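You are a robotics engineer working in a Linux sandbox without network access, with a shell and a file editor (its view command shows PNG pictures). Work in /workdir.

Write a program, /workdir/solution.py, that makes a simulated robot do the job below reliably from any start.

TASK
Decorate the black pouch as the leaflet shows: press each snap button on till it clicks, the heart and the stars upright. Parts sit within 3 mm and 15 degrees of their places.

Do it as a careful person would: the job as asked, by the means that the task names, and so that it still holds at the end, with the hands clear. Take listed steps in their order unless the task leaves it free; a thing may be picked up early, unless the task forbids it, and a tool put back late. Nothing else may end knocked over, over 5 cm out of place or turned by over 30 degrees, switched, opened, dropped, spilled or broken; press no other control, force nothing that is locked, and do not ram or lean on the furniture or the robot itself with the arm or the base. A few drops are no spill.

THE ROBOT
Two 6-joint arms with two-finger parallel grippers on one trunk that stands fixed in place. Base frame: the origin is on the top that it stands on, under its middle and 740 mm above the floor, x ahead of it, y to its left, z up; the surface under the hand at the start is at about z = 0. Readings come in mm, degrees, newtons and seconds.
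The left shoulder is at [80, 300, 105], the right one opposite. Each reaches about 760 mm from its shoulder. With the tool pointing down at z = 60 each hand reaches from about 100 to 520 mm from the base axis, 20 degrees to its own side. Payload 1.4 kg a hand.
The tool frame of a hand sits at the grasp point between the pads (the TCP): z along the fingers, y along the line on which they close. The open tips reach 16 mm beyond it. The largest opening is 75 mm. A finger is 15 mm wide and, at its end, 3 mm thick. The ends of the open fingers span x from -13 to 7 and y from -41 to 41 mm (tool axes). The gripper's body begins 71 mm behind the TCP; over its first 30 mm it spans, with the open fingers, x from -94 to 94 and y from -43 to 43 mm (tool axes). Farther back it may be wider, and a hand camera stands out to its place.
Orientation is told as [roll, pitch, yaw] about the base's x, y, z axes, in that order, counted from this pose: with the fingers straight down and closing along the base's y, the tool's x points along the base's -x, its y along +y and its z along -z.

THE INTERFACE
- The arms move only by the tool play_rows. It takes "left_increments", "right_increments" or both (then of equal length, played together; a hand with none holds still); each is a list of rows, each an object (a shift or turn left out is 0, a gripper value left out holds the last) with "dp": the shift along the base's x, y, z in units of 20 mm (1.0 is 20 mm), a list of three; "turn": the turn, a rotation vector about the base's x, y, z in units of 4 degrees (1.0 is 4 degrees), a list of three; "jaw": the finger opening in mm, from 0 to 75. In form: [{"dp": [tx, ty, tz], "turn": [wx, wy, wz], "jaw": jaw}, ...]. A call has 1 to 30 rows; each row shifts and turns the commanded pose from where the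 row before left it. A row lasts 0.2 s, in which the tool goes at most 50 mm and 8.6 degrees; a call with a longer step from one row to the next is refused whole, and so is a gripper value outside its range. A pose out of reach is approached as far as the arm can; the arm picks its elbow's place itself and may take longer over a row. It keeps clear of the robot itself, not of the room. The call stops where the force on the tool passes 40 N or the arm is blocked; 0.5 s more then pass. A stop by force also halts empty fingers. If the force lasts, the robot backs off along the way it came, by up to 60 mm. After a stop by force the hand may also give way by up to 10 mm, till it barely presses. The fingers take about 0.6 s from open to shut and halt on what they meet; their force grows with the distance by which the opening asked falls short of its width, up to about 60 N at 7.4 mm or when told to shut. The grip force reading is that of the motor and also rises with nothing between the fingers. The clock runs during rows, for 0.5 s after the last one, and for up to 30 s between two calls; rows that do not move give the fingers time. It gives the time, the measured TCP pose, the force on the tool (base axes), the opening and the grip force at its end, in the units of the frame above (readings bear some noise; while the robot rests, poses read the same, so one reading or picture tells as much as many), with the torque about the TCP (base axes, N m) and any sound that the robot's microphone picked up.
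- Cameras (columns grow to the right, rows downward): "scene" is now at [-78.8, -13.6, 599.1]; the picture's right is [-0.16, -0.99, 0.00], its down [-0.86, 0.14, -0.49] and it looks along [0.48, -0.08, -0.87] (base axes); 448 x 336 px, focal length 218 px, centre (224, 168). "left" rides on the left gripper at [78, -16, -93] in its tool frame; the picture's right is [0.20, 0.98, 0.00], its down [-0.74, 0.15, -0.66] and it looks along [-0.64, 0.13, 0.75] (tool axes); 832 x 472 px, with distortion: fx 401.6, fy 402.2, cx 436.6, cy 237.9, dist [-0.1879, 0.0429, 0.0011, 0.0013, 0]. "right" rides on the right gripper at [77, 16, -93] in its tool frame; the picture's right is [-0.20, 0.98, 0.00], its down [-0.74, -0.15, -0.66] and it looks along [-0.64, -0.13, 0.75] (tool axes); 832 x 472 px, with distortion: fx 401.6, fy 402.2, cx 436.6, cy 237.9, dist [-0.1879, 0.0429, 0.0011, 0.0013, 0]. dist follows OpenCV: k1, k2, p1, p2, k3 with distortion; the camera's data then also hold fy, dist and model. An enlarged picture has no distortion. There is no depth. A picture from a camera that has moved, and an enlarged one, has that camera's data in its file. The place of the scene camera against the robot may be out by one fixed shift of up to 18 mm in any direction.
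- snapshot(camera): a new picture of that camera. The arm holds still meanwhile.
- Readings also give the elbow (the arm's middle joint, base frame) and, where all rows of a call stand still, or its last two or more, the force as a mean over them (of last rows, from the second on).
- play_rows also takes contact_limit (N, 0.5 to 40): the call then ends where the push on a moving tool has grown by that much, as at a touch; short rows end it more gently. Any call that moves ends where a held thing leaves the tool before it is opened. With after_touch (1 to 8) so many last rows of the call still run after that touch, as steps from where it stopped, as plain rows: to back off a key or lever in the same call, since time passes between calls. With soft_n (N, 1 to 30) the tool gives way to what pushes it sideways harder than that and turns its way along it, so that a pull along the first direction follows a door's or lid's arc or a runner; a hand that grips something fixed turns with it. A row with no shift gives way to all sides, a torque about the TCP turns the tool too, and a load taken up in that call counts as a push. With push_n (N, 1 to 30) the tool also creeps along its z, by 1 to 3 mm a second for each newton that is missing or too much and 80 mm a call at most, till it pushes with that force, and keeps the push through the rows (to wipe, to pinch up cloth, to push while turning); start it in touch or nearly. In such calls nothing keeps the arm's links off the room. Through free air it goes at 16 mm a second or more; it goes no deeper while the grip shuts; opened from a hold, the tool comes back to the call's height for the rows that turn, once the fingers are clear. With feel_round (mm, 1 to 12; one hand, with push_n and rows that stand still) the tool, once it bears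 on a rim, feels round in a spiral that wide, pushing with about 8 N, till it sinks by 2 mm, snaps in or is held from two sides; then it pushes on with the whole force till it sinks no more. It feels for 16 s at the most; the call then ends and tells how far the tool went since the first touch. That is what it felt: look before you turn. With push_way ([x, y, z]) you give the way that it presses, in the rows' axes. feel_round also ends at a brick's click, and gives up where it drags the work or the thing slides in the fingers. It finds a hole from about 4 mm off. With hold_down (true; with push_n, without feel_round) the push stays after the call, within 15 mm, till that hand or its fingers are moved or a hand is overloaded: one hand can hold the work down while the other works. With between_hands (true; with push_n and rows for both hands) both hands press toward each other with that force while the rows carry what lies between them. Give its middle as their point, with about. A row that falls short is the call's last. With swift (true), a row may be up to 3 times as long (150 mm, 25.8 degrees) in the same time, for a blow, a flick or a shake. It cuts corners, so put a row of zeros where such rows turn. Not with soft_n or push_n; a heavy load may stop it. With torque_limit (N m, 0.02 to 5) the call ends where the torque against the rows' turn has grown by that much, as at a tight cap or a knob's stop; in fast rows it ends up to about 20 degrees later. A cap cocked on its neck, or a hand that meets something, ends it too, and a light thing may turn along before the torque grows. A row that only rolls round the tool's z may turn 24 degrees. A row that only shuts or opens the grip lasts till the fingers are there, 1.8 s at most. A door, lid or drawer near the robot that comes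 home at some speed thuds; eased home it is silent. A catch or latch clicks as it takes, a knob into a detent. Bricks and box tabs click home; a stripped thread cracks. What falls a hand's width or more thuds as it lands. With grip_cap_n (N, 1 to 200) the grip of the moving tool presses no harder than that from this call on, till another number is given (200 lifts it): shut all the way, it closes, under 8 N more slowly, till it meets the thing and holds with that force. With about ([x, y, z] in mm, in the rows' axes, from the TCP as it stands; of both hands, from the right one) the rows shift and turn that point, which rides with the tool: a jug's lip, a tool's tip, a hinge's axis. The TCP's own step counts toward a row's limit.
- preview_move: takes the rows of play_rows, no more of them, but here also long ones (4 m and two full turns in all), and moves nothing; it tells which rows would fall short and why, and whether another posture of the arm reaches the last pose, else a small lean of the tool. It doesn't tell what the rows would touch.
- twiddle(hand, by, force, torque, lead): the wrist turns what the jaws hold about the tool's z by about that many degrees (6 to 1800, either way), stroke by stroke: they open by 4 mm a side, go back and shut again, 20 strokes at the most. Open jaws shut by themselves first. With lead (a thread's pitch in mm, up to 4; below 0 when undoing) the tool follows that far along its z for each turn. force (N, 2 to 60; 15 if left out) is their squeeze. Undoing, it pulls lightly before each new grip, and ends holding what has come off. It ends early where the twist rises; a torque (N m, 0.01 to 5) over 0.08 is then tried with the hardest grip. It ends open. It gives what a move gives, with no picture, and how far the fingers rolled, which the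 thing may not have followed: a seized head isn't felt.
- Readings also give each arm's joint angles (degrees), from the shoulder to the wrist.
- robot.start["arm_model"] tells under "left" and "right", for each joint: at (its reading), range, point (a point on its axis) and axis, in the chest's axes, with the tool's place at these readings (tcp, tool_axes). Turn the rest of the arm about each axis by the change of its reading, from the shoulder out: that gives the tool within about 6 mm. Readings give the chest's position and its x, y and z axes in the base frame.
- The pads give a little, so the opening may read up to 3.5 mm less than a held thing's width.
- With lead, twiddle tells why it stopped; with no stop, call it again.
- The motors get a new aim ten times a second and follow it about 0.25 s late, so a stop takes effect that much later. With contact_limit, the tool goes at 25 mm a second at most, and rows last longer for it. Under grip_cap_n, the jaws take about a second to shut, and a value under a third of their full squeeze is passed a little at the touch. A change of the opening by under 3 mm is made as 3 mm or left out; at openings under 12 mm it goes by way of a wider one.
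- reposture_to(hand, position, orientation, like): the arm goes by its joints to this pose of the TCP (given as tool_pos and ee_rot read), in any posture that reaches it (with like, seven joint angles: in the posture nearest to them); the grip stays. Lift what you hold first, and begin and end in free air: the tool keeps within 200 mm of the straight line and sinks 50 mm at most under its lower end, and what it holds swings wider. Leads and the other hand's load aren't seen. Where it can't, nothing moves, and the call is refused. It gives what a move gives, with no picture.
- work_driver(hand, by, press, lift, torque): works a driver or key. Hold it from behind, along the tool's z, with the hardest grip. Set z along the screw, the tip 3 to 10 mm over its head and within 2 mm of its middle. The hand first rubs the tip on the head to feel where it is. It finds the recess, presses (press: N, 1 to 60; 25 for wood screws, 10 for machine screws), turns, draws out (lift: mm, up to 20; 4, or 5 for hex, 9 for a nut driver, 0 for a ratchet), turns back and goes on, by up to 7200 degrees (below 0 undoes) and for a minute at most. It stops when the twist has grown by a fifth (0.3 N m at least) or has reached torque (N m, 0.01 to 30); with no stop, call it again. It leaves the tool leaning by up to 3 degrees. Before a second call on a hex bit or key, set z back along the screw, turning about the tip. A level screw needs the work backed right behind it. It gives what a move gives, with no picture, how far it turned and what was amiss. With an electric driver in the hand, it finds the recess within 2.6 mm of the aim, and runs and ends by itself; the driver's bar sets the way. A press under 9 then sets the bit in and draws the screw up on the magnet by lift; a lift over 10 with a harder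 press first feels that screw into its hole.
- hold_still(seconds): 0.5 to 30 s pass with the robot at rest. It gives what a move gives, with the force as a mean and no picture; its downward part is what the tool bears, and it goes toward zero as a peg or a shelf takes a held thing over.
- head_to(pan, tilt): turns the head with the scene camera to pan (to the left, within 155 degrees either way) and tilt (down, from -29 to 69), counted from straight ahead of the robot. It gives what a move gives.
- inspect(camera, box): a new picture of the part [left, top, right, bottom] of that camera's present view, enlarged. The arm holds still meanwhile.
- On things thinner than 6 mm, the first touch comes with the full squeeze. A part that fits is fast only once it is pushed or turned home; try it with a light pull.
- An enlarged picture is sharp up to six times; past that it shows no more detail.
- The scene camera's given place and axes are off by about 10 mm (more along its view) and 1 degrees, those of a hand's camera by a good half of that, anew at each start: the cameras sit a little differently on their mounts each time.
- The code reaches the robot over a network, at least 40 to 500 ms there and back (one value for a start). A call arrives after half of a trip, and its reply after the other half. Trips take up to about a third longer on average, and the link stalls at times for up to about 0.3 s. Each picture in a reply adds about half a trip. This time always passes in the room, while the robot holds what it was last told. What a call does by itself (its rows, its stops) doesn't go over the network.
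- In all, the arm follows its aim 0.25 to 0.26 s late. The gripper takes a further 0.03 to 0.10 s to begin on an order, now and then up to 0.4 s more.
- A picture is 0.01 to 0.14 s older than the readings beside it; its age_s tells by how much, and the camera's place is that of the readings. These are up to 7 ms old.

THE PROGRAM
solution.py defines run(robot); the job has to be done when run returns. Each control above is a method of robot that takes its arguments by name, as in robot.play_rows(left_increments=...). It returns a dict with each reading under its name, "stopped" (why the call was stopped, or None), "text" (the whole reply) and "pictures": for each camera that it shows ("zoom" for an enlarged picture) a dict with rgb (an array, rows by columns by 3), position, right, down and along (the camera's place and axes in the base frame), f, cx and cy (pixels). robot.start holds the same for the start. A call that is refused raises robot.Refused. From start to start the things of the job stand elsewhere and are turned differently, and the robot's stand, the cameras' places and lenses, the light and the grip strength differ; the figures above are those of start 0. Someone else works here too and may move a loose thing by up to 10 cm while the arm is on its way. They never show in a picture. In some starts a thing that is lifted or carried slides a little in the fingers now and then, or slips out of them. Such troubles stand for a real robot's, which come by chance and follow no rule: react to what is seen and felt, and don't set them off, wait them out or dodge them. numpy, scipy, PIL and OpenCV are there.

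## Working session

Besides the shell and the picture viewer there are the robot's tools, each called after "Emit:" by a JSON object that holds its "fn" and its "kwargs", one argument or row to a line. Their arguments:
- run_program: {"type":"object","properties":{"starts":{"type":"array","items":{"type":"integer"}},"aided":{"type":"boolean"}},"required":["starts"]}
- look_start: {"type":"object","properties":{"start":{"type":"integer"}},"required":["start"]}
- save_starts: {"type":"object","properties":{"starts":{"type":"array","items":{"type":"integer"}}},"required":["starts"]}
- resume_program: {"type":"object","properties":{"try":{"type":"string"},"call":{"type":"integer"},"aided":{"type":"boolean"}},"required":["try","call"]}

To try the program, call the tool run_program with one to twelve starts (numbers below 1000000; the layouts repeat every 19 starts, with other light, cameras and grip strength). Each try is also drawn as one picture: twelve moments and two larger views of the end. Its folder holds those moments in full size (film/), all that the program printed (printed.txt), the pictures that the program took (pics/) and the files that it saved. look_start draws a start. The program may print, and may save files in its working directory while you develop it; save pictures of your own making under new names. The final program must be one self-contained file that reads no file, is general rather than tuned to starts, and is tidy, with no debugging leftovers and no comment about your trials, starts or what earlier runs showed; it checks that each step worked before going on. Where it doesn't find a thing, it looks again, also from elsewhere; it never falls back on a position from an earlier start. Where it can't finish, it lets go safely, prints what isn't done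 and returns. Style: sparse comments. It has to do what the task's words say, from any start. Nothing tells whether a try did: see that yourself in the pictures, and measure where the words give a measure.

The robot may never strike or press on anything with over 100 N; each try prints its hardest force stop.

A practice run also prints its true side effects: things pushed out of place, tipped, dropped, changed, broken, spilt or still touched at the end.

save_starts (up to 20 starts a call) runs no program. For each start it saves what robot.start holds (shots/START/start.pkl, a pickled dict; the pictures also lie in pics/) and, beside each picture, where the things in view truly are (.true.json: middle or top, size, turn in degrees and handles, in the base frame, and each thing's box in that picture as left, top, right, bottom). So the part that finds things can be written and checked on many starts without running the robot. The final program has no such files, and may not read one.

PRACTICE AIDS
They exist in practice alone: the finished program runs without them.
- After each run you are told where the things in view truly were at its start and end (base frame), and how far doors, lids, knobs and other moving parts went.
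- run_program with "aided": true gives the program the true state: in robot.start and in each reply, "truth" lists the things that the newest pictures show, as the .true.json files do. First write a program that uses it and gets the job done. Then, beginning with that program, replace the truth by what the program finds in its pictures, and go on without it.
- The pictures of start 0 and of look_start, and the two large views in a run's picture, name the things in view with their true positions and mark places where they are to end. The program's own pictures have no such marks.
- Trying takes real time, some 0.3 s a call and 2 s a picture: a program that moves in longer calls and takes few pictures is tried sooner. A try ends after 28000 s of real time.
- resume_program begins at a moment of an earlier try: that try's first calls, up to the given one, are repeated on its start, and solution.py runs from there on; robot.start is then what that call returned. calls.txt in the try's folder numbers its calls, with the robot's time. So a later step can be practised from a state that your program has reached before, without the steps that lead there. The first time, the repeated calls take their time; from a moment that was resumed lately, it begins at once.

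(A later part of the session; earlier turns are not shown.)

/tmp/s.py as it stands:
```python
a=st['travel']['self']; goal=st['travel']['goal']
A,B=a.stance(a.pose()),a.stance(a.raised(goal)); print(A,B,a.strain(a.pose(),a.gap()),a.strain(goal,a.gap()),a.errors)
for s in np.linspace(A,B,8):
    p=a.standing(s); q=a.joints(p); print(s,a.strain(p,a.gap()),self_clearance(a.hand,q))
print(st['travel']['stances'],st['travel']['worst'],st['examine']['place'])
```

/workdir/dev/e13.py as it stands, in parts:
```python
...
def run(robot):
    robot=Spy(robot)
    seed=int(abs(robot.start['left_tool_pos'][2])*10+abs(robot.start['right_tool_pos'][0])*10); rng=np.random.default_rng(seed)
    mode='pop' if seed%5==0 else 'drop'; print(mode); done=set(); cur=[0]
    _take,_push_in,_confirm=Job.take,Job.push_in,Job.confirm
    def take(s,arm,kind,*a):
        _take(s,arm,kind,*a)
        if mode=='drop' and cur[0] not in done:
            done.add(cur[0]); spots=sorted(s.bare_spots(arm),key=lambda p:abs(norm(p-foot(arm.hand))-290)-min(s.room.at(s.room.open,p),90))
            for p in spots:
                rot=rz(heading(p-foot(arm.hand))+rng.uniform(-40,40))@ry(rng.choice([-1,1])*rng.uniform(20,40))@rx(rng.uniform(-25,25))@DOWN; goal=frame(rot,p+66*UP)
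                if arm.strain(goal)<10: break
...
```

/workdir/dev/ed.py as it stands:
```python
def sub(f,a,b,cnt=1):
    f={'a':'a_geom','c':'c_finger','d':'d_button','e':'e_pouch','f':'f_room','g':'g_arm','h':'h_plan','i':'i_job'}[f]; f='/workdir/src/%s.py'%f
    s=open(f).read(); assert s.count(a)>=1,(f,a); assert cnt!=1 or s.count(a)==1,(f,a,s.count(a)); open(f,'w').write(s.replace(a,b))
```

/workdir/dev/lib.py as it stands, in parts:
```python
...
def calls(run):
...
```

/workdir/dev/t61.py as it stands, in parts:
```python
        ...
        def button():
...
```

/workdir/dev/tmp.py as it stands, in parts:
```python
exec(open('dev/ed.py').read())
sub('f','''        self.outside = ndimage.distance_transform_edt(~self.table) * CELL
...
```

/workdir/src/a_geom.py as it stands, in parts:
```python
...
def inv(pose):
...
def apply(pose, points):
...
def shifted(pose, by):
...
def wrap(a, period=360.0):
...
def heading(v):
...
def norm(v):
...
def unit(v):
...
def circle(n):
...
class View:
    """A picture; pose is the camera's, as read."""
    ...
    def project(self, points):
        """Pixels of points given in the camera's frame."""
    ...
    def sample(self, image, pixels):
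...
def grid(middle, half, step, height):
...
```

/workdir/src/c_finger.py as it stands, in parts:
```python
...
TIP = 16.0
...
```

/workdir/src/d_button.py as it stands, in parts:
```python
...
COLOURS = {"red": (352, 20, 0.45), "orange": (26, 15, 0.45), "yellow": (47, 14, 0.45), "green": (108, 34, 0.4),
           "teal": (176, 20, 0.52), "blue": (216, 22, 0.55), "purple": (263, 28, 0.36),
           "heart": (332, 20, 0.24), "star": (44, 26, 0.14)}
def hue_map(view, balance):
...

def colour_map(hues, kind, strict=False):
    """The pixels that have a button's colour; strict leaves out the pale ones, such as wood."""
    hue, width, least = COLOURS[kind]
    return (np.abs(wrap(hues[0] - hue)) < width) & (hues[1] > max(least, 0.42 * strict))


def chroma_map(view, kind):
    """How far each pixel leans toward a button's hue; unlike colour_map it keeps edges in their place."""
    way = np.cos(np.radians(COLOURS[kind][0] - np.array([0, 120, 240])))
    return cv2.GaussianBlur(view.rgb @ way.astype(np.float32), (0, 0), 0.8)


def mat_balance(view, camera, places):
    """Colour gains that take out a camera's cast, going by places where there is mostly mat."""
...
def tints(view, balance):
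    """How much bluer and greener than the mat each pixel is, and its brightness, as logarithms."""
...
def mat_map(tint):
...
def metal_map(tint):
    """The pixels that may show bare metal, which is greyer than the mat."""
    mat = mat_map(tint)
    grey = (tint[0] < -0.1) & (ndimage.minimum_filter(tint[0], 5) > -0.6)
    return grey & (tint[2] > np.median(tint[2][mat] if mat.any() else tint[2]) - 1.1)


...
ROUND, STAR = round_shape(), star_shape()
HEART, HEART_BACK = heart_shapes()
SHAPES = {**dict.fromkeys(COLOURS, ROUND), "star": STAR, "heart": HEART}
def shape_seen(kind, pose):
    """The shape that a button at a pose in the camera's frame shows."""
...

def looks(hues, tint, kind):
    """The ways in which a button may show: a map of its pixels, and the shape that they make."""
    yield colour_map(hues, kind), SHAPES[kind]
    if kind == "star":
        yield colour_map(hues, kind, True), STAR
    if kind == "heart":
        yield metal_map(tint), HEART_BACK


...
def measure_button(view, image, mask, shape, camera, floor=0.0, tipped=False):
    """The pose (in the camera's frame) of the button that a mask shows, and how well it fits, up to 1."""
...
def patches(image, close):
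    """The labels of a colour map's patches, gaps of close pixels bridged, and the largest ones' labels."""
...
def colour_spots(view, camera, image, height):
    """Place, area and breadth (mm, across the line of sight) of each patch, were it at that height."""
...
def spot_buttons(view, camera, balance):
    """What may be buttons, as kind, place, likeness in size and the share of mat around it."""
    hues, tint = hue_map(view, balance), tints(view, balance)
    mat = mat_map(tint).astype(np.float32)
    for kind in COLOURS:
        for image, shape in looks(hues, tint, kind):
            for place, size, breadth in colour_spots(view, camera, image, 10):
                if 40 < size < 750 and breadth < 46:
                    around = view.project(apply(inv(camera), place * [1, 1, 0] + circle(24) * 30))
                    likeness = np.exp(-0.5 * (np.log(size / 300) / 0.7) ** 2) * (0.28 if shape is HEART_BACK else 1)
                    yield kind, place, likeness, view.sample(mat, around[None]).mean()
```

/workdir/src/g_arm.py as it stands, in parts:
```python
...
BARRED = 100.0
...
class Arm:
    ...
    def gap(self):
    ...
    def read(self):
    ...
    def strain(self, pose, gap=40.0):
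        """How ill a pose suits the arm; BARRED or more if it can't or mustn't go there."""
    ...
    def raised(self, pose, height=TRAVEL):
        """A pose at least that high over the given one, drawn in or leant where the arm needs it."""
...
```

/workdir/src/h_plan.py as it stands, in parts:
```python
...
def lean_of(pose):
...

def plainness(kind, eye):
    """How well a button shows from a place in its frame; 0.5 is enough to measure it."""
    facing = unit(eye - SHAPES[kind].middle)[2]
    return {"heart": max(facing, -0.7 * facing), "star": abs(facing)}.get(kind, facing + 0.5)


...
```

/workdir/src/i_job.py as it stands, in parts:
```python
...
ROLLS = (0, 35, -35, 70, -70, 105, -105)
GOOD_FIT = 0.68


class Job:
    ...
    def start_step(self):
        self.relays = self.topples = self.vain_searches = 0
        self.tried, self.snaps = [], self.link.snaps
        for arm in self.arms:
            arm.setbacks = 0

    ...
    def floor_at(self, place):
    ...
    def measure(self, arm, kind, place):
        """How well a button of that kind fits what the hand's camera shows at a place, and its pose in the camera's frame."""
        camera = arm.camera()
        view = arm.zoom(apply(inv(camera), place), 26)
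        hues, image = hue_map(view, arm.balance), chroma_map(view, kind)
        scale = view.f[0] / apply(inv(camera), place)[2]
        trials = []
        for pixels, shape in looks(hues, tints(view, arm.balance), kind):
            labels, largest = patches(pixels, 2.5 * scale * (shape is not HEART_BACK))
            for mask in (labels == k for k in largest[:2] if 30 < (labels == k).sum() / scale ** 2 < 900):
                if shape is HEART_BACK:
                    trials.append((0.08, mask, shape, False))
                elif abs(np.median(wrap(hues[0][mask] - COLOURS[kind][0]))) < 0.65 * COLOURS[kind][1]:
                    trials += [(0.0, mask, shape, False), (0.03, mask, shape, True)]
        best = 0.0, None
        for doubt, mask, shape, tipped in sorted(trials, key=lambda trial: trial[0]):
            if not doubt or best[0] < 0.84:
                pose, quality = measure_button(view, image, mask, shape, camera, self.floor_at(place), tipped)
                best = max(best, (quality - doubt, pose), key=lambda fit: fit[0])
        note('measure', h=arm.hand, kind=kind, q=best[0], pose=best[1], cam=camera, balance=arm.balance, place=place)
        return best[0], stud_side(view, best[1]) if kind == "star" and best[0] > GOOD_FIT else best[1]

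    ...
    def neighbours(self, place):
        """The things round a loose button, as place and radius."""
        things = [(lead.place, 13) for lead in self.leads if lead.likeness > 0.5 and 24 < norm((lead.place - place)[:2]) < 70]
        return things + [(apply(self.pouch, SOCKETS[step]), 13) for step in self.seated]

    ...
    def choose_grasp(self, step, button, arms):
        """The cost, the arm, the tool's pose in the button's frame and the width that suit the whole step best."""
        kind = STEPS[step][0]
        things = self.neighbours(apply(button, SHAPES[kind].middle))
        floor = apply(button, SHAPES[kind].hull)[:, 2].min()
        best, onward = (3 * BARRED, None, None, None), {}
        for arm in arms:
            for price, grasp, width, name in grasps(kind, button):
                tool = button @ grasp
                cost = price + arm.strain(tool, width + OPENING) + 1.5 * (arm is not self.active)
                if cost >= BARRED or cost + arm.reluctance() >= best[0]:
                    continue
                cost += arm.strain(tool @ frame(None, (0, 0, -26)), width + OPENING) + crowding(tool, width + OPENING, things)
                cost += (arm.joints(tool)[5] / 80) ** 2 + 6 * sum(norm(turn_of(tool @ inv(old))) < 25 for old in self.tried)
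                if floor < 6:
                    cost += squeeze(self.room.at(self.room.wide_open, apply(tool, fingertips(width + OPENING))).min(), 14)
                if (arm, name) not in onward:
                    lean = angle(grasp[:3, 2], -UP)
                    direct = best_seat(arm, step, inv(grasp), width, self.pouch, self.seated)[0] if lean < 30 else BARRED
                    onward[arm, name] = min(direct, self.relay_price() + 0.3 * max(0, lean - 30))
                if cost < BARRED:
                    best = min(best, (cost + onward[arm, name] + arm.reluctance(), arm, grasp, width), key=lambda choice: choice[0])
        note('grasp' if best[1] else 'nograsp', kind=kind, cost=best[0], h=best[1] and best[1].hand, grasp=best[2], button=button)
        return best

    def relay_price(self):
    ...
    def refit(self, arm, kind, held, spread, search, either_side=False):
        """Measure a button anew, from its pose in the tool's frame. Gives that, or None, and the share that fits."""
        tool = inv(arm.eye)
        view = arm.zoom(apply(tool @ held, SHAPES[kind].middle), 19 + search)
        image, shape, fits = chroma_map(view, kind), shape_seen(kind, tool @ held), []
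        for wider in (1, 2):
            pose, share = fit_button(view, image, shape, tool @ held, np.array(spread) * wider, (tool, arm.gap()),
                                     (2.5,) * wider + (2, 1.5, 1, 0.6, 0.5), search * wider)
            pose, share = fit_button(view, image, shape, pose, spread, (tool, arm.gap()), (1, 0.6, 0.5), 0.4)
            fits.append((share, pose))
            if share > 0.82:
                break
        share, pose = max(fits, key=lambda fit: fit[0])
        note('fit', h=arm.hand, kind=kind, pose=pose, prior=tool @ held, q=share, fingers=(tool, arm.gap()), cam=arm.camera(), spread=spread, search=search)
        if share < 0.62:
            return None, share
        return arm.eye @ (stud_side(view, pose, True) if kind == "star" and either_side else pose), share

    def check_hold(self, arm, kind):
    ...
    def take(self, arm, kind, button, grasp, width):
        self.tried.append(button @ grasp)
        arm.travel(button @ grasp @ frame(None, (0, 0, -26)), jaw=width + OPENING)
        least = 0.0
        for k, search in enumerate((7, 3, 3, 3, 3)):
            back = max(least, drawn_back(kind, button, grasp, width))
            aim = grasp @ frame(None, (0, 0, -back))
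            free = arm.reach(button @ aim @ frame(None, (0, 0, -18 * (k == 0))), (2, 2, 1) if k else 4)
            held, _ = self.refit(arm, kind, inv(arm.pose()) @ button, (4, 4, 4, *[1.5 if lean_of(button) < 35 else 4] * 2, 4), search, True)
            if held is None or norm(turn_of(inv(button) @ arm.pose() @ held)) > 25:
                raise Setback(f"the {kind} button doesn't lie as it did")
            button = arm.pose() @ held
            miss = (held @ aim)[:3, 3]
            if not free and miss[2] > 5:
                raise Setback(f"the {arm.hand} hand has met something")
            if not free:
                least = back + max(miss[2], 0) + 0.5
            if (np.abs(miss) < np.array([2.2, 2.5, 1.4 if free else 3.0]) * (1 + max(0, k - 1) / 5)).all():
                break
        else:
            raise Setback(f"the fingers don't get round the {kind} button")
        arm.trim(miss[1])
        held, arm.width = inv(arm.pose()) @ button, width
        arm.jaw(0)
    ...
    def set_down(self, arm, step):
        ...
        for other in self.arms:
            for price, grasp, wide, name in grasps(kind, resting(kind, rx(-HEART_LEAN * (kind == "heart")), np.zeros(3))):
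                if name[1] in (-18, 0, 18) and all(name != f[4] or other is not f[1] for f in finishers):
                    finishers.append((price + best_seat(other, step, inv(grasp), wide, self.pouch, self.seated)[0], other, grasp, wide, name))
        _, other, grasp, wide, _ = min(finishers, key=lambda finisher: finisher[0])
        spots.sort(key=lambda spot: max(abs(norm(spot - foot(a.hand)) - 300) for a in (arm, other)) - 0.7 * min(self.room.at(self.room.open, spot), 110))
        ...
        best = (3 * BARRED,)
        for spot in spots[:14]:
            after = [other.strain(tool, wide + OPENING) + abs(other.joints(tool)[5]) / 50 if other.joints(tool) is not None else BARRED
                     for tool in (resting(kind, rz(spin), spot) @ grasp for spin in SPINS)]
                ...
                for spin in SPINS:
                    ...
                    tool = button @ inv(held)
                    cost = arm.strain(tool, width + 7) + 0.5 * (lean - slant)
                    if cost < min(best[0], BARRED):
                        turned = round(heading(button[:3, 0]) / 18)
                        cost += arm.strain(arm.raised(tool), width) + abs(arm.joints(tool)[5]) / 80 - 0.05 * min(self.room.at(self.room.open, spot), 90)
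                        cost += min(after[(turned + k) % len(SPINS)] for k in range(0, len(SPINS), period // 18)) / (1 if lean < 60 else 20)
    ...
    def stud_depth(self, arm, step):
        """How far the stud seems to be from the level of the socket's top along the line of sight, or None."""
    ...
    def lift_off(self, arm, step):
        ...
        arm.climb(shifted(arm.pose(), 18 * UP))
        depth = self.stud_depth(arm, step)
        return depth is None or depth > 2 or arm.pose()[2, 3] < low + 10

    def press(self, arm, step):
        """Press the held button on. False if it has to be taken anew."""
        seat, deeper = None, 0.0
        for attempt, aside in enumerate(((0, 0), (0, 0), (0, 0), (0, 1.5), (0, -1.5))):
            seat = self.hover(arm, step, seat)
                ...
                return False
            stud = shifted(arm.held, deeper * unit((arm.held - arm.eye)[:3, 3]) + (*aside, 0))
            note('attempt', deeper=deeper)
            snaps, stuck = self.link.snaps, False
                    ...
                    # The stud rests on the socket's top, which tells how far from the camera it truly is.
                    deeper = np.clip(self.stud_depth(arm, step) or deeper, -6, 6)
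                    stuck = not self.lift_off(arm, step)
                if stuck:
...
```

View /workdir/pics/a.png

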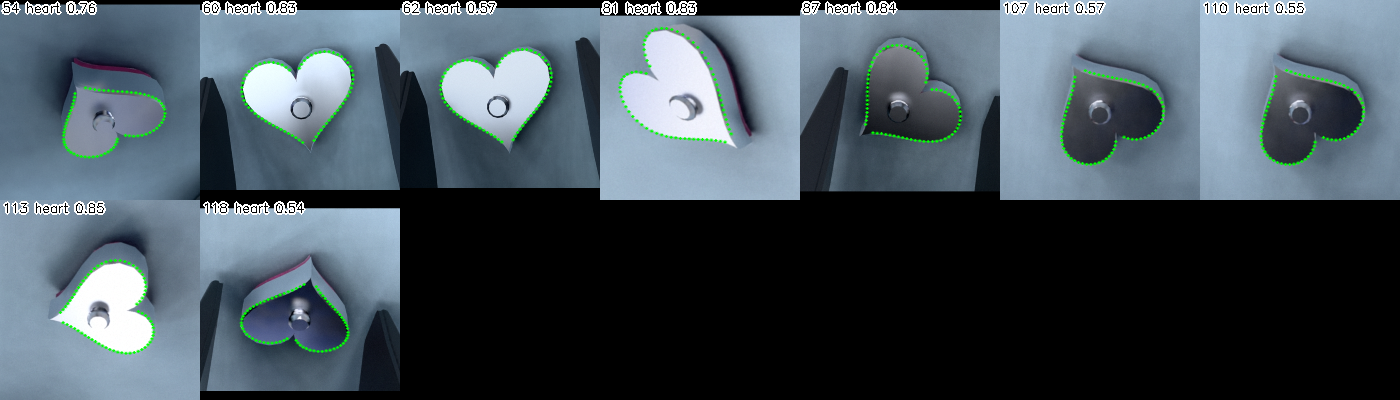

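```bash
cd /workdir; cat > /tmp/e.py <<'E'
exec(open('dev/ed.py').read())
# metal
sub('d','''    """The pixels that may show bare metal, which is greyer than the mat."""
    mat = mat_map(tint)
    grey = (tint[0] < -0.1) & (ndimage.minimum_filter(tint[0], 5) > -0.6)
    return grey & (tint[2] > np.median(tint[2][mat] if mat.any() else tint[2]) - 1.1)
''','''    """The pixels that may show bare metal, which is redder than the mat but has little colour."""
    mat = mat_map(tint)
    grey = (tint[0] / 2 + tint[1] < -0.055) & (ndimage.maximum_filter(np.abs(tint[0]), 5) < 0.6)
    return grey & (tint[2] > np.median(tint[2][mat] if mat.any() else tint[2]) - 1.3)
''')
sub('d','''def looks(hues, tint, kind):
    """The ways in which a button may show: a map of its pixels, and the shape that they make."""
    yield colour_map(hues, kind), SHAPES[kind]
    if kind == "star":
        yield colour_map(hues, kind, True), STAR
    if kind == "heart":
        yield metal_map(tint), HEART_BACK
''','''def contrasts(view, kind, shape):
    """Images in which a shape may stand out from what is round it."""
    return [chroma_map(view, kind)] + [sign * cv2.GaussianBlur(view.grey, (0, 0), 0.8) for sign in (1, -1) if shape is HEART_BACK]
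''')
sub('d','''def colour_map(hues, kind, strict=False):
    """The pixels that have a button's colour; strict leaves out the pale ones, such as wood."""
    hue, width, least = COLOURS[kind]
    return (np.abs(wrap(hues[0] - hue)) < width) & (hues[1] > max(least, 0.42 * strict))
''','''def colour_maps(hues, kind):
    """The pixels that have a button's colour; for gold, once more without the pale ones, such as wood."""
    hue, width, least = COLOURS[kind]
    return [(np.abs(wrap(hues[0] - hue)) < width) & (hues[1] > pale) for pale in (least, 0.42)[:1 + (kind == "star")]]
''')
sub('d','unlike colour_map it keeps','unlike colour_maps it keeps')
sub('d','''    for kind in COLOURS:
        for image, shape in looks(hues, tint, kind):
            for place, size, breadth in colour_spots(view, camera, image, 10):
                if 40 < size < 750 and breadth < 46:
                    around = view.project(apply(inv(camera), place * [1, 1, 0] + circle(24) * 30))
                    likeness = np.exp(-0.5 * (np.log(size / 300) / 0.7) ** 2) * (0.28 if shape is HEART_BACK else 1)
                    yield kind, place, likeness, view.sample(mat, around[None]).mean()
''','''    # Face down, a button shows its metal back, and a round one a crescent of its colour.
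    maps = [([kind], image, 1.0) for kind in COLOURS for image in colour_maps(hues, kind)] + [(COLOURS, metal_map(tint), 0.24)]
    for kinds, image, weight in maps:
        for place, size, breadth in colour_spots(view, camera, image, 10):
            crescent = weight == 1 and SHAPES[kinds[0]] is ROUND and size > 14 and 14 < breadth < 26
            if crescent or (40 < size < 750 and breadth < 46):
                around = view.project(apply(inv(camera), place * [1, 1, 0] + circle(24) * 30))
                likeness = max(weight * np.exp(-0.5 * (np.log(size / 300) / 0.7) ** 2), 0.29 * crescent)
                yield from ((kind, place, likeness, view.sample(mat, around[None]).mean()) for kind in kinds)
''')
sub('i','''        hues, image = hue_map(view, arm.balance), chroma_map(view, kind)
''','''        hues = hue_map(view, arm.balance)
''')
sub('i','''        trials = []
        for pixels, shape in looks(hues, tints(view, arm.balance), kind):
            labels, largest = patches(pixels, 2.5 * scale * (shape is not HEART_BACK))
            for mask in (labels == k for k in largest[:2] if 30 < (labels == k).sum() / scale ** 2 < 900):
                if shape is HEART_BACK:
                    trials.append((0.08, mask, shape, False))
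                elif abs(np.median(wrap(hues[0][mask] - COLOURS[kind][0]))) < 0.65 * COLOURS[kind][1]:
                    trials += [(0.0, mask, shape, False), (0.03, mask, shape, True)]
        best = 0.0, None
        for doubt, mask, shape, tipped in sorted(trials, key=lambda trial: trial[0]):
            if not doubt or best[0] < 0.84:
                pose, quality = measure_button(view, image, mask, shape, camera, self.floor_at(place), tipped)
                best = max(best, (quality - doubt, pose), key=lambda fit: fit[0])
''','''
        def masks(pixels, close):
            labels, largest = patches(pixels, close * scale)
            return [labels == k for k in largest[:2] if 14 < (labels == k).sum() / scale ** 2 < 900]

        coloured = [mask for pixels in colour_maps(hues, kind) for mask in masks(pixels, 2.5)
                    if abs(np.median(wrap(hues[0][mask] - COLOURS[kind][0]))) < 0.65 * COLOURS[kind][1]]
        trials = [(doubt, mask, SHAPES[kind]) for doubt in (0.0, 0.03) for mask in coloured]
        if kind == "heart":
            trials += [(0.08, mask, HEART_BACK) for mask in masks(metal_map(tints(view, arm.balance)), 0)]
        best = 0.0, None
        for doubt, mask, shape in trials:
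            for image in contrasts(view, kind, shape) if not doubt or best[0] < 0.84 else ():
                pose, quality = measure_button(view, image, mask, shape, camera, self.floor_at(place), doubt == 0.03)
                best = max(best, (quality - doubt, pose), key=lambda fit: fit[0])
''')
sub('i','''        image, shape, fits = chroma_map(view, kind), shape_seen(kind, tool @ held), []
        for wider in (1, 2):
''','''        shape, fits = shape_seen(kind, tool @ held), []
        for wider, image in product((1, 2), contrasts(view, kind, shape)):
''')
sub('i','''        if share < 0.62:
            return None, share
''','''        if share < 0.62:
            return None, share
        pose = shifted(pose, -EDGE_LOSS * pose[:3, 3])
''')
sub('i','''GOOD_FIT = 0.68
''','''GOOD_FIT = 0.68
EDGE_LOSS = 0.006  # coloured edges show a little inside their place, so a button seems this much too far
''')
sub('i','[1.5 if lean_of(button) < 35 else 4] * 2','[4 if 35 < lean_of(button) < 160 else 1.5] * 2')
# flips
sub('h','''def plainness(kind, eye):''','''def falls_back(lean):
    """A cost for letting go of a button so far over that it falls on its face."""
    return 3.0 * np.clip(lean - 99, 0, 25)


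def plainness(kind, eye):''')
sub('i','self.relay_price() + 0.3 * max(0, lean - 30))','self.relay_price() + 0.3 * max(0, lean - 30) + falls_back(lean - 41))')
sub('i','''+ 0.5 * (lean - slant)
                    if cost < min(best[0], BARRED):
                        turned = round(heading(button[:3, 0]) / 18)
                        cost += arm.strain(arm.raised(tool), width)''','''+ 0.5 * (lean - slant) * (lean < 90)
                    if cost < min(best[0], BARRED):
                        turned = round(heading(button[:3, 0]) / 18)
                        cost += 0.5 * (lean - slant) * (lean >= 90) + falls_back(lean - slant) / 2
                        cost += arm.strain(arm.raised(tool), width)''')
# range
sub('i','''        seat, deeper = None, 0.0
''','''        seat, distance = None, None
''')
sub('i','''            stud = shifted(arm.held, deeper * unit((arm.held - arm.eye)[:3, 3]) + (*aside, 0))
''','''            sight = (arm.held - arm.eye)[:3, 3]
            deeper = 0.0 if distance is None else np.clip(distance - norm(sight), -6, 4)
            stud = shifted(arm.held, deeper * unit(sight) + (*aside, 0))
''')
sub('i','''                    deeper = np.clip(self.stud_depth(arm, step) or deeper, -6, 6)
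''','''                    depth = self.stud_depth(arm, step)
                    distance = distance if depth is None else depth + norm((arm.held - arm.eye)[:3, 3])
''')
# obstacles
sub('i','''        self.tried, self.snaps = [], self.link.snaps
''','''        self.tried, self.met, self.snaps = [], [], self.link.snaps
''')
sub('i','''            if not free and miss[2] > 5:
''','''            if not free and miss[2] > 5:
                self.met += [(apply(button @ aim, (0, side * (arm.gap() / 2 + 2), TIP)), 7) for side in (-1, 1)]
''')
sub('i','''        return things + [(apply''','''        return things + self.met + [(apply''')
E
python /tmp/e.py; head -30 src/a_geom.py; grep -n "colour_map\b\|colour_map(" src/*.py; grep -n "self.grey" src/a_geom.py
```

```text
"""Press the ten snap buttons on to the pouch, in the leaflet's order."""
from collections import namedtuple
from contextlib import suppress

import cv2
import numpy as np
from scipy import ndimage
from scipy.optimize import least_squares
from scipy.spatial.transform import Rotation

UP = np.array([0.0, 0.0, 1.0])
SIDE = {"left": 1, "right": -1}


# ---------------------------------------------------------------- poses (4 x 4, mm and degrees)

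def frame(rot=None, pos=(0, 0, 0)):
    pose = np.eye(4)
    if rot is not None:
        pose[:3, :3] = rot
    pose[:3, 3] = pos
    return pose


def turn(vector):
    return Rotation.from_rotvec(np.asarray(vector, float), degrees=True).as_matrix()


def turn_of(rot):
    return Rotation.from_matrix(rot[:3, :3]).as_rotvec(degrees=True)
src/e_pouch.py:148:        for place, size, _ in colour_spots(view, camera, colour_map(hues, kind), SOCKET_TOP + 8):
149:        self.grey = self.rgb.mean(2)
155:        self.size = np.array(self.grey.shape[::-1])
```

```bash
cd /workdir; cat > /tmp/e.py <<'E'
exec(open('dev/ed.py').read())
sub('a','from contextlib import suppress\n','from contextlib import suppress\nfrom itertools import product\n')
sub('e','colour_map(hues, kind)','colour_maps(hues, kind)[0]')
sub('i','''        trials = [(doubt, mask, SHAPES[kind]) for doubt in (0.0, 0.03) for mask in coloured]
''','''        trials = [(0.03 * tipped, mask, SHAPES[kind], tipped) for tipped in (False, True) for mask in coloured]
''')
sub('i','[(0.08, mask, HEART_BACK) for','[(0.08, mask, HEART_BACK, False) for')
sub('i','''        for doubt, mask, shape in trials:
            for image in contrasts(view, kind, shape) if not doubt or best[0] < 0.84 else ():
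                pose, quality = measure_button(view, image, mask, shape, camera, self.floor_at(place), doubt == 0.03)
''','''        for doubt, mask, shape, tipped in trials:
            if doubt and best[0] > 0.84:
                break
            for image in contrasts(view, kind, shape):
                pose, quality = measure_button(view, image, mask, shape, camera, self.floor_at(place), tipped)
''')
sub('i',''' + 0.5 * (lean - slant) * (lean < 90)
''',''' + 0.5 * (min(lean, 41) - slant)
''')
sub('i','''                        cost += 0.5 * (lean - slant) * (lean >= 90) + falls_back(lean - slant) / 2
''','''                        cost += falls_back(lean - slant)
''')
sub('i','''        for spot in spots[:14]:
''','''        for spot in spots[:14]:
''')
E
python /tmp/e.py; python dev/build.py e13; cat > dev/t62.py <<'E'
exec(open('dev/lib.py').read())
# leads near face-down buttons, and the measure on wide pictures
for run,kind,ns,c in (('7','blue',(354,356,358,364),(154,15)),('1','red',(283,285,287,293),(160,-19)),('3','teal',(502,504,506,512),(188,-5)),('9','blue',(591,593,595,600),(317,-340)),('3','heart',(51,53,55,66),(396,-387))):
  bal={}
  for n,name,k,r,pic in calls('runs/030_start'+run):
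    if name=='note:measure': bal.setdefault(k['h'],k['balance'])
  for n,name,k,r,pic in calls('runs/030_start'+run):
    if n in ns and r.get('pictures'):
        v=View(pic); b=bal[k['camera']] if k['camera']!='scene' else mat_balance(v,v.pose,grid((110, 0), (60, 200), 8, 0).reshape(-1, 3))
        S=[(round(float(l*(.15+.85*m)),2),int(norm(p[:2]-c))) for kd,p,l,m in spot_buttons(v,v.pose,b) if kd==kind and l*(.15+.85*m)>.1]
        print(run,n,kind,S)
E
python dev/t62.py | cut -c1-170
```

```text
undefined place in top
2252 lines
7 354 blue [(0.28, 22), (0.23, 12)]
7 356 blue [(0.23, 6)]
7 358 blue [(0.28, 25), (0.24, 15)]
7 364 blue [(0.14, 145), (0.14, 165), (0.2, 21)]
1 283 red [(0.25, 14), (0.21, 7)]
1 285 red [(0.24, 12), (0.19, 6)]
1 287 red [(0.24, 14), (0.21, 6)]
1 293 red [(0.24, 422), (0.21, 0)]
3 502 teal [(0.23, 3), (0.2, 8)]
3 504 teal [(0.26, 5), (0.22, 120)]
3 506 teal [(0.24, 3), (0.21, 8), (0.21, 121), (0.11, 361)]
3 512 teal [(0.23, 119), (0.17, 14)]
9 591 blue [(0.13, 306)]
9 593 blue [(0.23, 9)]
9 595 blue [(0.15, 6)]
9 600 blue [(0.23, 554), (0.2, 6)]
3 51 heart [(0.22, 1)]
3 53 heart [(0.22, 1)]
3 55 heart [(0.23, 3)]
3 66 heart [(0.15, 726), (0.24, 15)]
```

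```bash
cd /workdir; sed -i "s/mode='pop' if seed%5==0 else 'drop'/mode='drop'/" dev/e13.py; python dev/build.py e13
```

```text
undefined place in top
2252 lines
```

Emit:
{"fn": "run_program", "kwargs": {
  "starts": [7,0,1,3,9,13,25,16],
  "aided": true
}}

```text
start 7: the program ran to its end; ended at 1350 s after 644 calls; force stops 0; side effects: none; picture: runs/034_start7/film.png
truly, at the start (base frame, mm): leather pouch middle [305.0, 160.0, 7.0], turned -90.0 degrees; round snap button middle [376.0, 304.0, 8.0], turned 40.0 degrees; star snap button middle [272.0, 295.0, 12.0], turned 5.0 degrees; round snap button middle [184.0, 479.0, 8.0], turned -67.0 degrees; round snap button middle [407.0, 109.0, 8.0], turned 107.0 degrees; round snap button middle [444.0, 242.0, 8.0], turned -115.0 degrees; round snap button middle [407.0, -103.0, 8.0], turned 111.0 degrees; heart snap button middle [473.0, -142.0, 7.0], turned 113.0 degrees; star snap button middle [182.0, 109.0, 6.0], turned -131.0 degrees; round snap button middle [375.0, -190.0, 8.0], turned 114.0 degrees; button board middle [287.0, 381.0, 6.0], turned -86.0 degrees; leaflet middle [587.0, 115.0, 133.0], turned -90.0 degrees; spare snap button middle [318.0, -60.0, 17.0], turned -90.0 degrees; button board middle [295.0, -60.0, 6.0], turned -90.0 degrees; suede tassel middle [649.0, -170.0, 305.0], turned -96.0 degrees
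truly, at the end (base frame, mm): leather pouch middle [305.0, 160.0, 7.0], turned -90.0 degrees; round snap button middle [341.0, 127.0, 23.0], turned 5.0 degrees; star snap button middle [272.0, 295.0, 12.0], turned 5.0 degrees; round snap button middle [290.0, 235.0, 23.0], turned 47.0 degrees; round snap button middle [407.0, 109.0, 8.0], turned 107.0 degrees; round snap button middle [321.0, 100.0, 23.0], turned 134.0 degrees; heart snap button middle [189.0, -76.0, 7.0], turned -95.0 degrees; star snap button middle [269.0, 189.0, 21.0], turned 55.0 degrees; round snap button middle [375.0, -190.0, 8.0], turned 114.0 degrees; spare snap button middle [318.0, -60.0, 17.0], turned -90.0 degrees; button board middle [295.0, -60.0, 6.0], turned -90.0 degrees; leaflet middle [587.0, 115.0, 133.0], turned -90.0 degrees; button board middle [287.0, 381.0, 6.0], turned -86.0 degrees; spare snap button middle [306.0, 426.0, 17.0], turned -86.0 degrees
drop
GAVE UP 0 the heart button doesn't lie as it did
seated [1, 3, 7, 8]

start 0: the program ran to its end; ended at 1343 s after 755 calls; force stops 0; side effects: none; picture: runs/034_start0/film.png
truly, at the start (base frame, mm): leather pouch middle [305.0, -140.0, 7.0], turned -90.0 degrees; round snap button middle [158.0, -61.0, 8.0], turned -96.0 degrees; star snap button middle [426.0, -17.0, 6.0], turned -126.0 degrees; round snap button middle [216.0, 59.0, 8.0], turned 95.0 degrees; round snap button middle [361.0, 221.0, 8.0], turned -23.0 degrees; round snap button middle [132.0, 99.0, 8.0], turned -82.0 degrees; round snap button middle [391.0, -320.0, 8.0], turned -21.0 degrees; round snap button middle [301.0, -464.0, 8.0], turned 30.0 degrees; heart snap button middle [422.0, -219.0, 7.0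], turned 46.0 degrees; star snap button middle [434.0, -395.0, 6.0], turned 123.0 degrees; round snap button middle [191.0, -157.0, 8.0], turned 96.0 degrees; spare snap button middle [318.0, -360.0, 17.0], turned -90.0 degrees; button board middle [295.0, -360.0, 6.0], turned -90.0 degrees; spare snap button middle [318.0, 124.0, 17.0], turned -90.0 degrees; leaflet middle [584.0, -135.0, 133.0], turned -91.0 degrees; button board middle [295.0, 80.0, 6.0], turned -90.0 degrees
truly, at the end (base frame, mm): leather pouch middle [308.0, -139.0, 7.0], turned -90.0 degrees; round snap button middle [344.0, -172.0, 23.0], turned 166.0 degrees; star snap button middle [274.0, -111.0, 21.0], turned -89.0 degrees; round snap button middle [293.0, -64.0, 23.0], turned 98.0 degrees; round snap button middle [132.0, 99.0, 8.0], turned -82.0 degrees; round snap button middle [391.0, -320.0, 8.0], turned -21.0 degrees; round snap button middle [323.0, -199.0, 23.0], turned -6.0 degrees; heart snap button middle [88.0, 45.0, 7.0], turned 23.0 degrees; star snap button middle [434.0, -395.0, 6.0], turned 123.0 degrees; round snap button middle [191.0, -157.0, 8.0], turned 96.0 degrees; spare snap button middle [318.0, -360.0, 17.0], turned -90.0 degrees; button board middle [295.0, -360.0, 6.0], turned -90.0 degrees; leaflet middle [584.0, -135.0, 133.0], turned -91.0 degrees; button board middle [295.0, 80.0, 6.0], turned -90.0 degrees; spare snap button middle [318.0, 124.0, 17.0], turned -90.0 degrees
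drop
GAVE UP 0 no loose heart button is to be seen
seated [1, 3, 7, 8]

start 1: the program ran to its end; ended at 1743 s after 900 calls; force stops 1, the hardest at 40 N; side effects: none; picture: runs/034_start1/film.png
truly, at the start (base frame, mm): leather pouch middle [338.0, 126.0, 7.0], turned -178.0 degrees; round snap button middle [167.0, 286.0, 8.0], turned 18.0 degrees; star snap button middle [464.0, 343.0, 6.0], turned 117.0 degrees; round snap button middle [178.0, -242.0, 8.0], turned 53.0 degrees; round snap button middle [416.0, -251.0, 8.0], turned -63.0 degrees; heart snap button middle [186.0, -121.0, 7.0], turned -93.0 degrees; star snap button middle [410.0, -92.0, 6.0], turned 109.0 degrees; spare snap button middle [318.0, 324.0, 17.0], turned -90.0 degrees; button board middle [295.0, 280.0, 6.0], turned -90.0 degrees; button board middle [295.0, -160.0, 6.0], turned -90.0 degrees; suede tassel middle [649.0, -270.0, 305.0], turned -96.0 degrees; suede tassel middle [649.0, -360.0, 305.0], turned -91.0 degrees; suede tassel middle [649.0, -450.0, 305.0], turned -86.0 degrees; leaflet middle [586.0, -1.0, 133.0], turned -88.0 degrees; scrap tray middle [215.0, -665.0, 11.0], turned -90.0 degrees
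truly, at the end (base frame, mm): leather pouch middle [334.0, 96.0, 7.0], turned -179.0 degrees; round snap button middle [302.0, 59.0, 23.0], turned -88.0 degrees; round snap button middle [409.0, 112.0, 23.0], turned 45.0 degrees; round snap button middle [172.0, -11.0, 8.0], turned 123.0 degrees; round snap button middle [178.0, -242.0, 8.0], turned 53.0 degrees; round snap button middle [275.0, 79.0, 23.0], turned -53.0 degrees; heart snap button middle [164.0, -108.0, 7.0], turned -116.0 degrees; star snap button middle [363.0, 131.0, 21.0], turned -107.0 degrees; round snap button middle [317.0, -20.0, 8.0], turned 10.0 degrees; button board middle [295.0, -160.0, 6.0], turned -90.0 degrees; leaflet middle [586.0, -1.0, 133.0], turned -88.0 degrees; scrap tray middle [215.0, -665.0, 11.0], turned -90.0 degrees
drop
GAVE UP 0 no loose heart button is to be seen
seated [1, 3, 7, 8]

start 3: the program ran to its end; ended at 2124 s after 1026 calls; force stops 0; side effects: none; picture: runs/034_start3/film.png
truly, at the start (base frame, mm): leather pouch middle [275.0, 86.0, 7.0], turned 92.0 degrees; round snap button middle [165.0, 152.0, 8.0], turned -20.0 degrees; star snap button middle [272.0, 406.0, 6.0], turned 136.0 degrees; round snap button middle [208.0, 290.0, 8.0], turned -145.0 degrees; round snap button middle [291.0, -55.0, 8.0], turned 101.0 degrees; round snap button middle [426.0, 319.0, 8.0], turned 16.0 degrees; round snap button middle [395.0, -123.0, 8.0], turned 180.0 degrees; round snap button middle [110.0, -171.0, 8.0], turned 87.0 degrees; heart snap button middle [409.0, -229.0, 7.0], turned -153.0 degrees; star snap button middle [193.0, -241.0, 6.0], turned -90.0 degrees; round snap button middle [414.0, 16.0, 8.0],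 turned -162.0 degrees; spare snap button middle [318.0, 324.0, 17.0], turned -90.0 degrees; button board middle [295.0, 280.0, 6.0], turned -90.0 degrees; spare snap button middle [318.0, -160.0, 17.0], turned -90.0 degrees; button board middle [295.0, -160.0, 6.0], turned -90.0 degrees; suede tassel middle [649.0, -270.0, 305.0], turned -96.0 degrees
truly, at the end (base frame, mm): leather pouch middle [277.0, 88.0, 7.0], turned 92.0 degrees; round snap button middle [240.0, 120.0, 23.0], turned 53.0 degrees; star snap button middle [314.0, 62.0, 21.0], turned -53.0 degrees; round snap button middle [294.0, 13.0, 23.0], turned -95.0 degrees; round snap button middle [291.0, -55.0, 8.0], turned 101.0 degrees; round snap button middle [426.0, 319.0, 8.0], turned 16.0 degrees; round snap button middle [395.0, -123.0, 8.0], turned 180.0 degrees; round snap button middle [260.0, 147.0, 23.0], turned -67.0 degrees; heart snap button middle [393.0, 166.0, 7.0], turned -39.0 degrees; star snap button middle [193.0, -241.0, 6.0], turned -90.0 degrees; round snap button middle [414.0, 16.0, 8.0], turned -162.0 degrees; button board middle [295.0, 280.0, 6.0], turned -90.0 degrees; spare snap button middle [318.0, 324.0, 17.0], turned -90.0 degrees; button board middle [295.0, -160.0, 6.0], turned -90.0 degrees; spare snap button middle [318.0, -160.0, 17.0], turned -90.0 degrees; leaflet middle [569.0, 15.0, 133.0], turned -97.0 degrees
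drop
GAVE UP 0 no loose heart button is to be seen
seated [1, 3, 7, 8]

start 9: the program ran to its end; ended at 1158 s after 759 calls; force stops 0; side effects: none; picture: runs/034_start9/film.png
truly, at the start (base frame, mm): leather pouch middle [305.0, 60.0, 7.0], turned -90.0 degrees; star snap button middle [396.0, 228.0, 6.0], turned -25.0 degrees; round snap button middle [139.0, 136.0, 8.0], turned 41.0 degrees; round snap button middle [69.0, 148.0, 8.0], turned 43.0 degrees; round snap button middle [398.0, 183.0, 8.0], turned -7.0 degrees; round snap button middle [422.0, -60.0, 8.0], turned -22.0 degrees; round snap button middle [352.0, -261.0, 8.0], turned 120.0 degrees; heart snap button middle [183.0, -126.0, 7.0], turned 14.0 degrees; star snap button middle [397.0, -126.0, 6.0], turned 57.0 degrees; spare snap button middle [318.0, 324.0, 17.0], turned -90.0 degrees; button board middle [295.0, 280.0, 6.0], turned -90.0 degrees; button board middle [295.0, -160.0, 6.0], turned -90.0 degrees; leaflet middle [572.0, 129.0, 133.0], turned -88.0 degrees; suede tassel middle [649.0, -270.0, 305.0], turned -96.0 degrees; suede tassel middle [649.0, -360.0, 305.0], turned -91.0 degrees; suede tassel middle [649.0, -450.0, 305.0], turned -86.0 degrees
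truly, at the end (base frame, mm): leather pouch middle [306.0, 59.0, 7.0], turned -90.0 degrees; round snap button middle [201.0, -49.0, 8.0], turned 35.0 degrees; star snap button middle [396.0, 228.0, 6.0], turned -25.0 degrees; round snap button middle [291.0, 135.0, 23.0], turned 123.0 degrees; round snap button middle [398.0, 183.0, 8.0], turned -7.0 degrees; round snap button middle [422.0, -60.0, 8.0], turned -22.0 degrees; round snap button middle [322.0, 0.0, 23.0], turned 139.0 degrees; heart snap button middle [308.0, 59.0, 22.0], turned -90.0 degrees; star snap button middle [273.0, 87.0, 21.0], turned -89.0 degrees; round snap button middle [172.0, -24.0, 5.0], turned 29.0 degrees; spare snap button middle [318.0, -160.0, 17.0], turned -90.0 degrees; button board middle [295.0, -160.0, 6.0], turned -90.0 degrees; leaflet middle [572.0, 129.0, 133.0], turned -88.0 degrees; button board middle [295.0, 280.0, 6.0], turned -90.0 degrees
drop
GAVE UP 7 no loose teal button is to be seen
seated [0, 1, 3, 8]

start 13: the program ran to its end; ended at 592 s after 355 calls; force stops 0; side effects: none; picture: runs/034_start13/film.png
truly, at the start (base frame, mm): leather pouch middle [305.0, -240.0, 7.0], turned -90.0 degrees; round snap button middle [421.0, -166.0, 8.0], turned 160.0 degrees; star snap button middle [103.0, -93.0, 6.0], turned -54.0 degrees; round snap button middle [103.0, -146.0, 8.0], turned -155.0 degrees; round snap button middle [411.0, 35.0, 8.0], turned 119.0 degrees; round snap button middle [160.0, -262.0, 8.0], turned 140.0 degrees; round snap button middle [114.0, -445.0, 8.0], turned 58.0 degrees; round snap button middle [189.0, -150.0, 8.0], turned 149.0 degrees; heart snap button middle [386.0, -546.0, 7.0],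 turned 166.0 degrees; star snap button middle [170.0, -551.0, 6.0], turned -44.0 degrees; round snap button middle [415.0, -420.0, 8.0], turned 63.0 degrees; leaflet middle [562.0, -322.0, 133.0], turned -93.0 degrees; spare snap button middle [318.0, -460.0, 17.0], turned -90.0 degrees; button board middle [295.0, -460.0, 6.0], turned -90.0 degrees; spare snap button middle [318.0, 24.0, 17.0], turned -90.0 degrees; button board middle [295.0, -20.0, 6.0], turned -90.0 degrees
truly, at the end (base frame, mm): leather pouch middle [305.0, -240.0, 7.0], turned -90.0 degrees; round snap button middle [341.0, -273.0, 23.0], turned 109.0 degrees; star snap button middle [269.0, -212.0, 21.0], turned 126.0 degrees; round snap button middle [291.0, -164.0, 23.0], turned -163.0 degrees; round snap button middle [411.0, 35.0, 8.0], turned 119.0 degrees; round snap button middle [160.0, -262.0, 8.0], turned 140.0 degrees; round snap button middle [114.0, -445.0, 8.0], turned 58.0 degrees; round snap button middle [320.0, -300.0, 23.0], turned 124.0 degrees; heart snap button middle [55.0, 24.0, 7.0], turned 15.0 degrees; round snap button middle [415.0, -420.0, 8.0], turned 63.0 degrees; spare snap button middle [318.0, -460.0, 17.0], turned -90.0 degrees; button board middle [295.0, -460.0, 6.0], turned -90.0 degrees; leaflet middle [562.0, -322.0, 133.0], turned -93.0 degrees; button board middle [295.0, -20.0, 6.0], turned -90.0 degrees; spare snap button middle [318.0, 24.0, 17.0], turned -90.0 degrees
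drop
GAVE UP 0 no hand can get at the heart button
seated [1, 3, 7, 8]

start 25: the program ran to its end; ended at 938 s after 574 calls; force stops 0; side effects: none; picture: runs/034_start25/film.png
truly, at the start (base frame, mm): leather pouch middle [346.0, 88.0, 7.0], turned -95.0 degrees; round snap button middle [149.0, 209.0, 8.0], turned -162.0 degrees; star snap button middle [387.0, 399.0, 6.0], turned 74.0 degrees; round snap button middle [401.0, 307.0, 8.0], turned 105.0 degrees; round snap button middle [170.0, -71.0, 8.0], turned -4.0 degrees; round snap button middle [122.0, -18.0, 8.0], turned 62.0 degrees; heart snap button middle [463.0, -141.0, 7.0], turned 111.0 degrees; star snap button middle [201.0, 183.0, 6.0], turned 153.0 degrees; round snap button middle [216.0, -116.0, 8.0], turned -45.0 degrees; spare snap button middle [318.0, 374.0, 17.0], turned -90.0 degrees; button board middle [295.0, 330.0, 6.0], turned -90.0 degrees; leaflet middle [557.0, 131.0, 133.0], turned -95.0 degrees; spare snap button middle [318.0, -110.0, 17.0], turned -90.0 degrees; button board middle [295.0, -110.0, 6.0], turned -90.0 degrees; suede tassel middle [649.0, -220.0, 305.0], turned -96.0 degrees
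truly, at the end (base frame, mm): leather pouch middle [347.0, 88.0, 7.0], turned -95.0 degrees; round snap button middle [380.0, 52.0, 23.0], turned 153.0 degrees; star snap button middle [387.0, 399.0, 6.0], turned 74.0 degrees; round snap button middle [339.0, 164.0, 23.0], turned -127.0 degrees; round snap button middle [401.0, 307.0, 8.0], turned 105.0 degrees; round snap button middle [170.0, -71.0, 8.0], turned -4.0 degrees; round snap button middle [357.0, 27.0, 23.0], turned -26.0 degrees; heart snap button middle [349.0, 87.0, 22.0], turned -94.0 degrees; star snap button middle [313.0, 118.0, 21.0], turned 121.0 degrees; round snap button middle [216.0, -116.0, 8.0], turned -45.0 degrees; spare snap button middle [318.0, -110.0, 17.0], turned -90.0 degrees; button board middle [295.0, -110.0, 6.0], turned -90.0 degrees; leaflet middle [557.0, 131.0, 133.0], turned -95.0 degrees; button board middle [295.0, 330.0, 6.0], turned -90.0 degrees; scrap tray middle [215.0, -615.0, 11.0], turned -90.0 degrees; suede tassel middle [649.0, -220.0, 305.0], turned -96.0 degrees
drop
seated [0, 1, 3, 7, 8]

start 16: the program ran to its end; ended at 836 s after 451 calls; force stops 2, the hardest at 40 N; side effects: none; picture: runs/034_start16/film.png
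truly, at the start (base frame, mm): leather pouch middle [305.0, -140.0, 7.0], turned -90.0 degrees; round snap button middle [149.0, 197.0, 8.0], turned 177.0 degrees; star snap button middle [162.0, -214.0, 6.0], turned 59.0 degrees; round snap button middle [76.0, 121.0, 8.0], turned -160.0 degrees; round snap button middle [377.0, 117.0, 8.0], turned 12.0 degrees; round snap button middle [125.0, 43.0, 8.0], turned 160.0 degrees; round snap button middle [427.0, -129.0, 8.0], turned 23.0 degrees; round snap button middle [383.0, -480.0, 8.0], turned 76.0 degrees; star snap button middle [431.0, 32.0, 6.0], turned -105.0 degrees; round snap button middle [367.0, -348.0, 8.0], turned 134.0 degrees; spare snap button middle [318.0, -360.0, 17.0], turned -90.0 degrees; button board middle [295.0, -360.0, 6.0], turned -90.0 degrees; spare snap button middle [318.0, 124.0, 17.0], turned -90.0 degrees; leaflet middle [570.0, -159.0, 133.0], turned -87.0 degrees; button board middle [295.0, 80.0, 6.0], turned -90.0 degrees
truly, at the end (base frame, mm): leather pouch middle [305.0, -140.0, 7.0], turned -90.0 degrees; round snap button middle [341.0, -173.0, 23.0], turned 4.0 degrees; star snap button middle [162.0, -214.0, 6.0], turned 59.0 degrees; round snap button middle [290.0, -65.0, 23.0], turned -89.0 degrees; round snap button middle [377.0, 117.0, 8.0], turned 12.0 degrees; round snap button middle [125.0, 43.0, 8.0], turned 160.0 degrees; round snap button middle [427.0, -129.0, 8.0], turned 23.0 degrees; round snap button middle [320.0, -200.0, 23.0], turned -174.0 degrees; heart snap button middle [307.0, -140.0, 22.0], turned -91.0 degrees; star snap button middle [270.0, -111.0, 21.0], turned -19.0 degrees; round snap button middle [367.0, -348.0, 8.0],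 turned 134.0 degrees; spare snap button middle [318.0, -360.0, 17.0], turned -90.0 degrees; button board middle [295.0, -360.0, 6.0], turned -90.0 degrees; leaflet middle [570.0, -159.0, 133.0], turned -87.0 degrees; button board middle [295.0, 80.0, 6.0], turned -90.0 degrees; spare snap button middle [318.0, 124.0, 17.0], turned -90.0 degrees
drop
seated [0, 1, 3, 7, 8]
```

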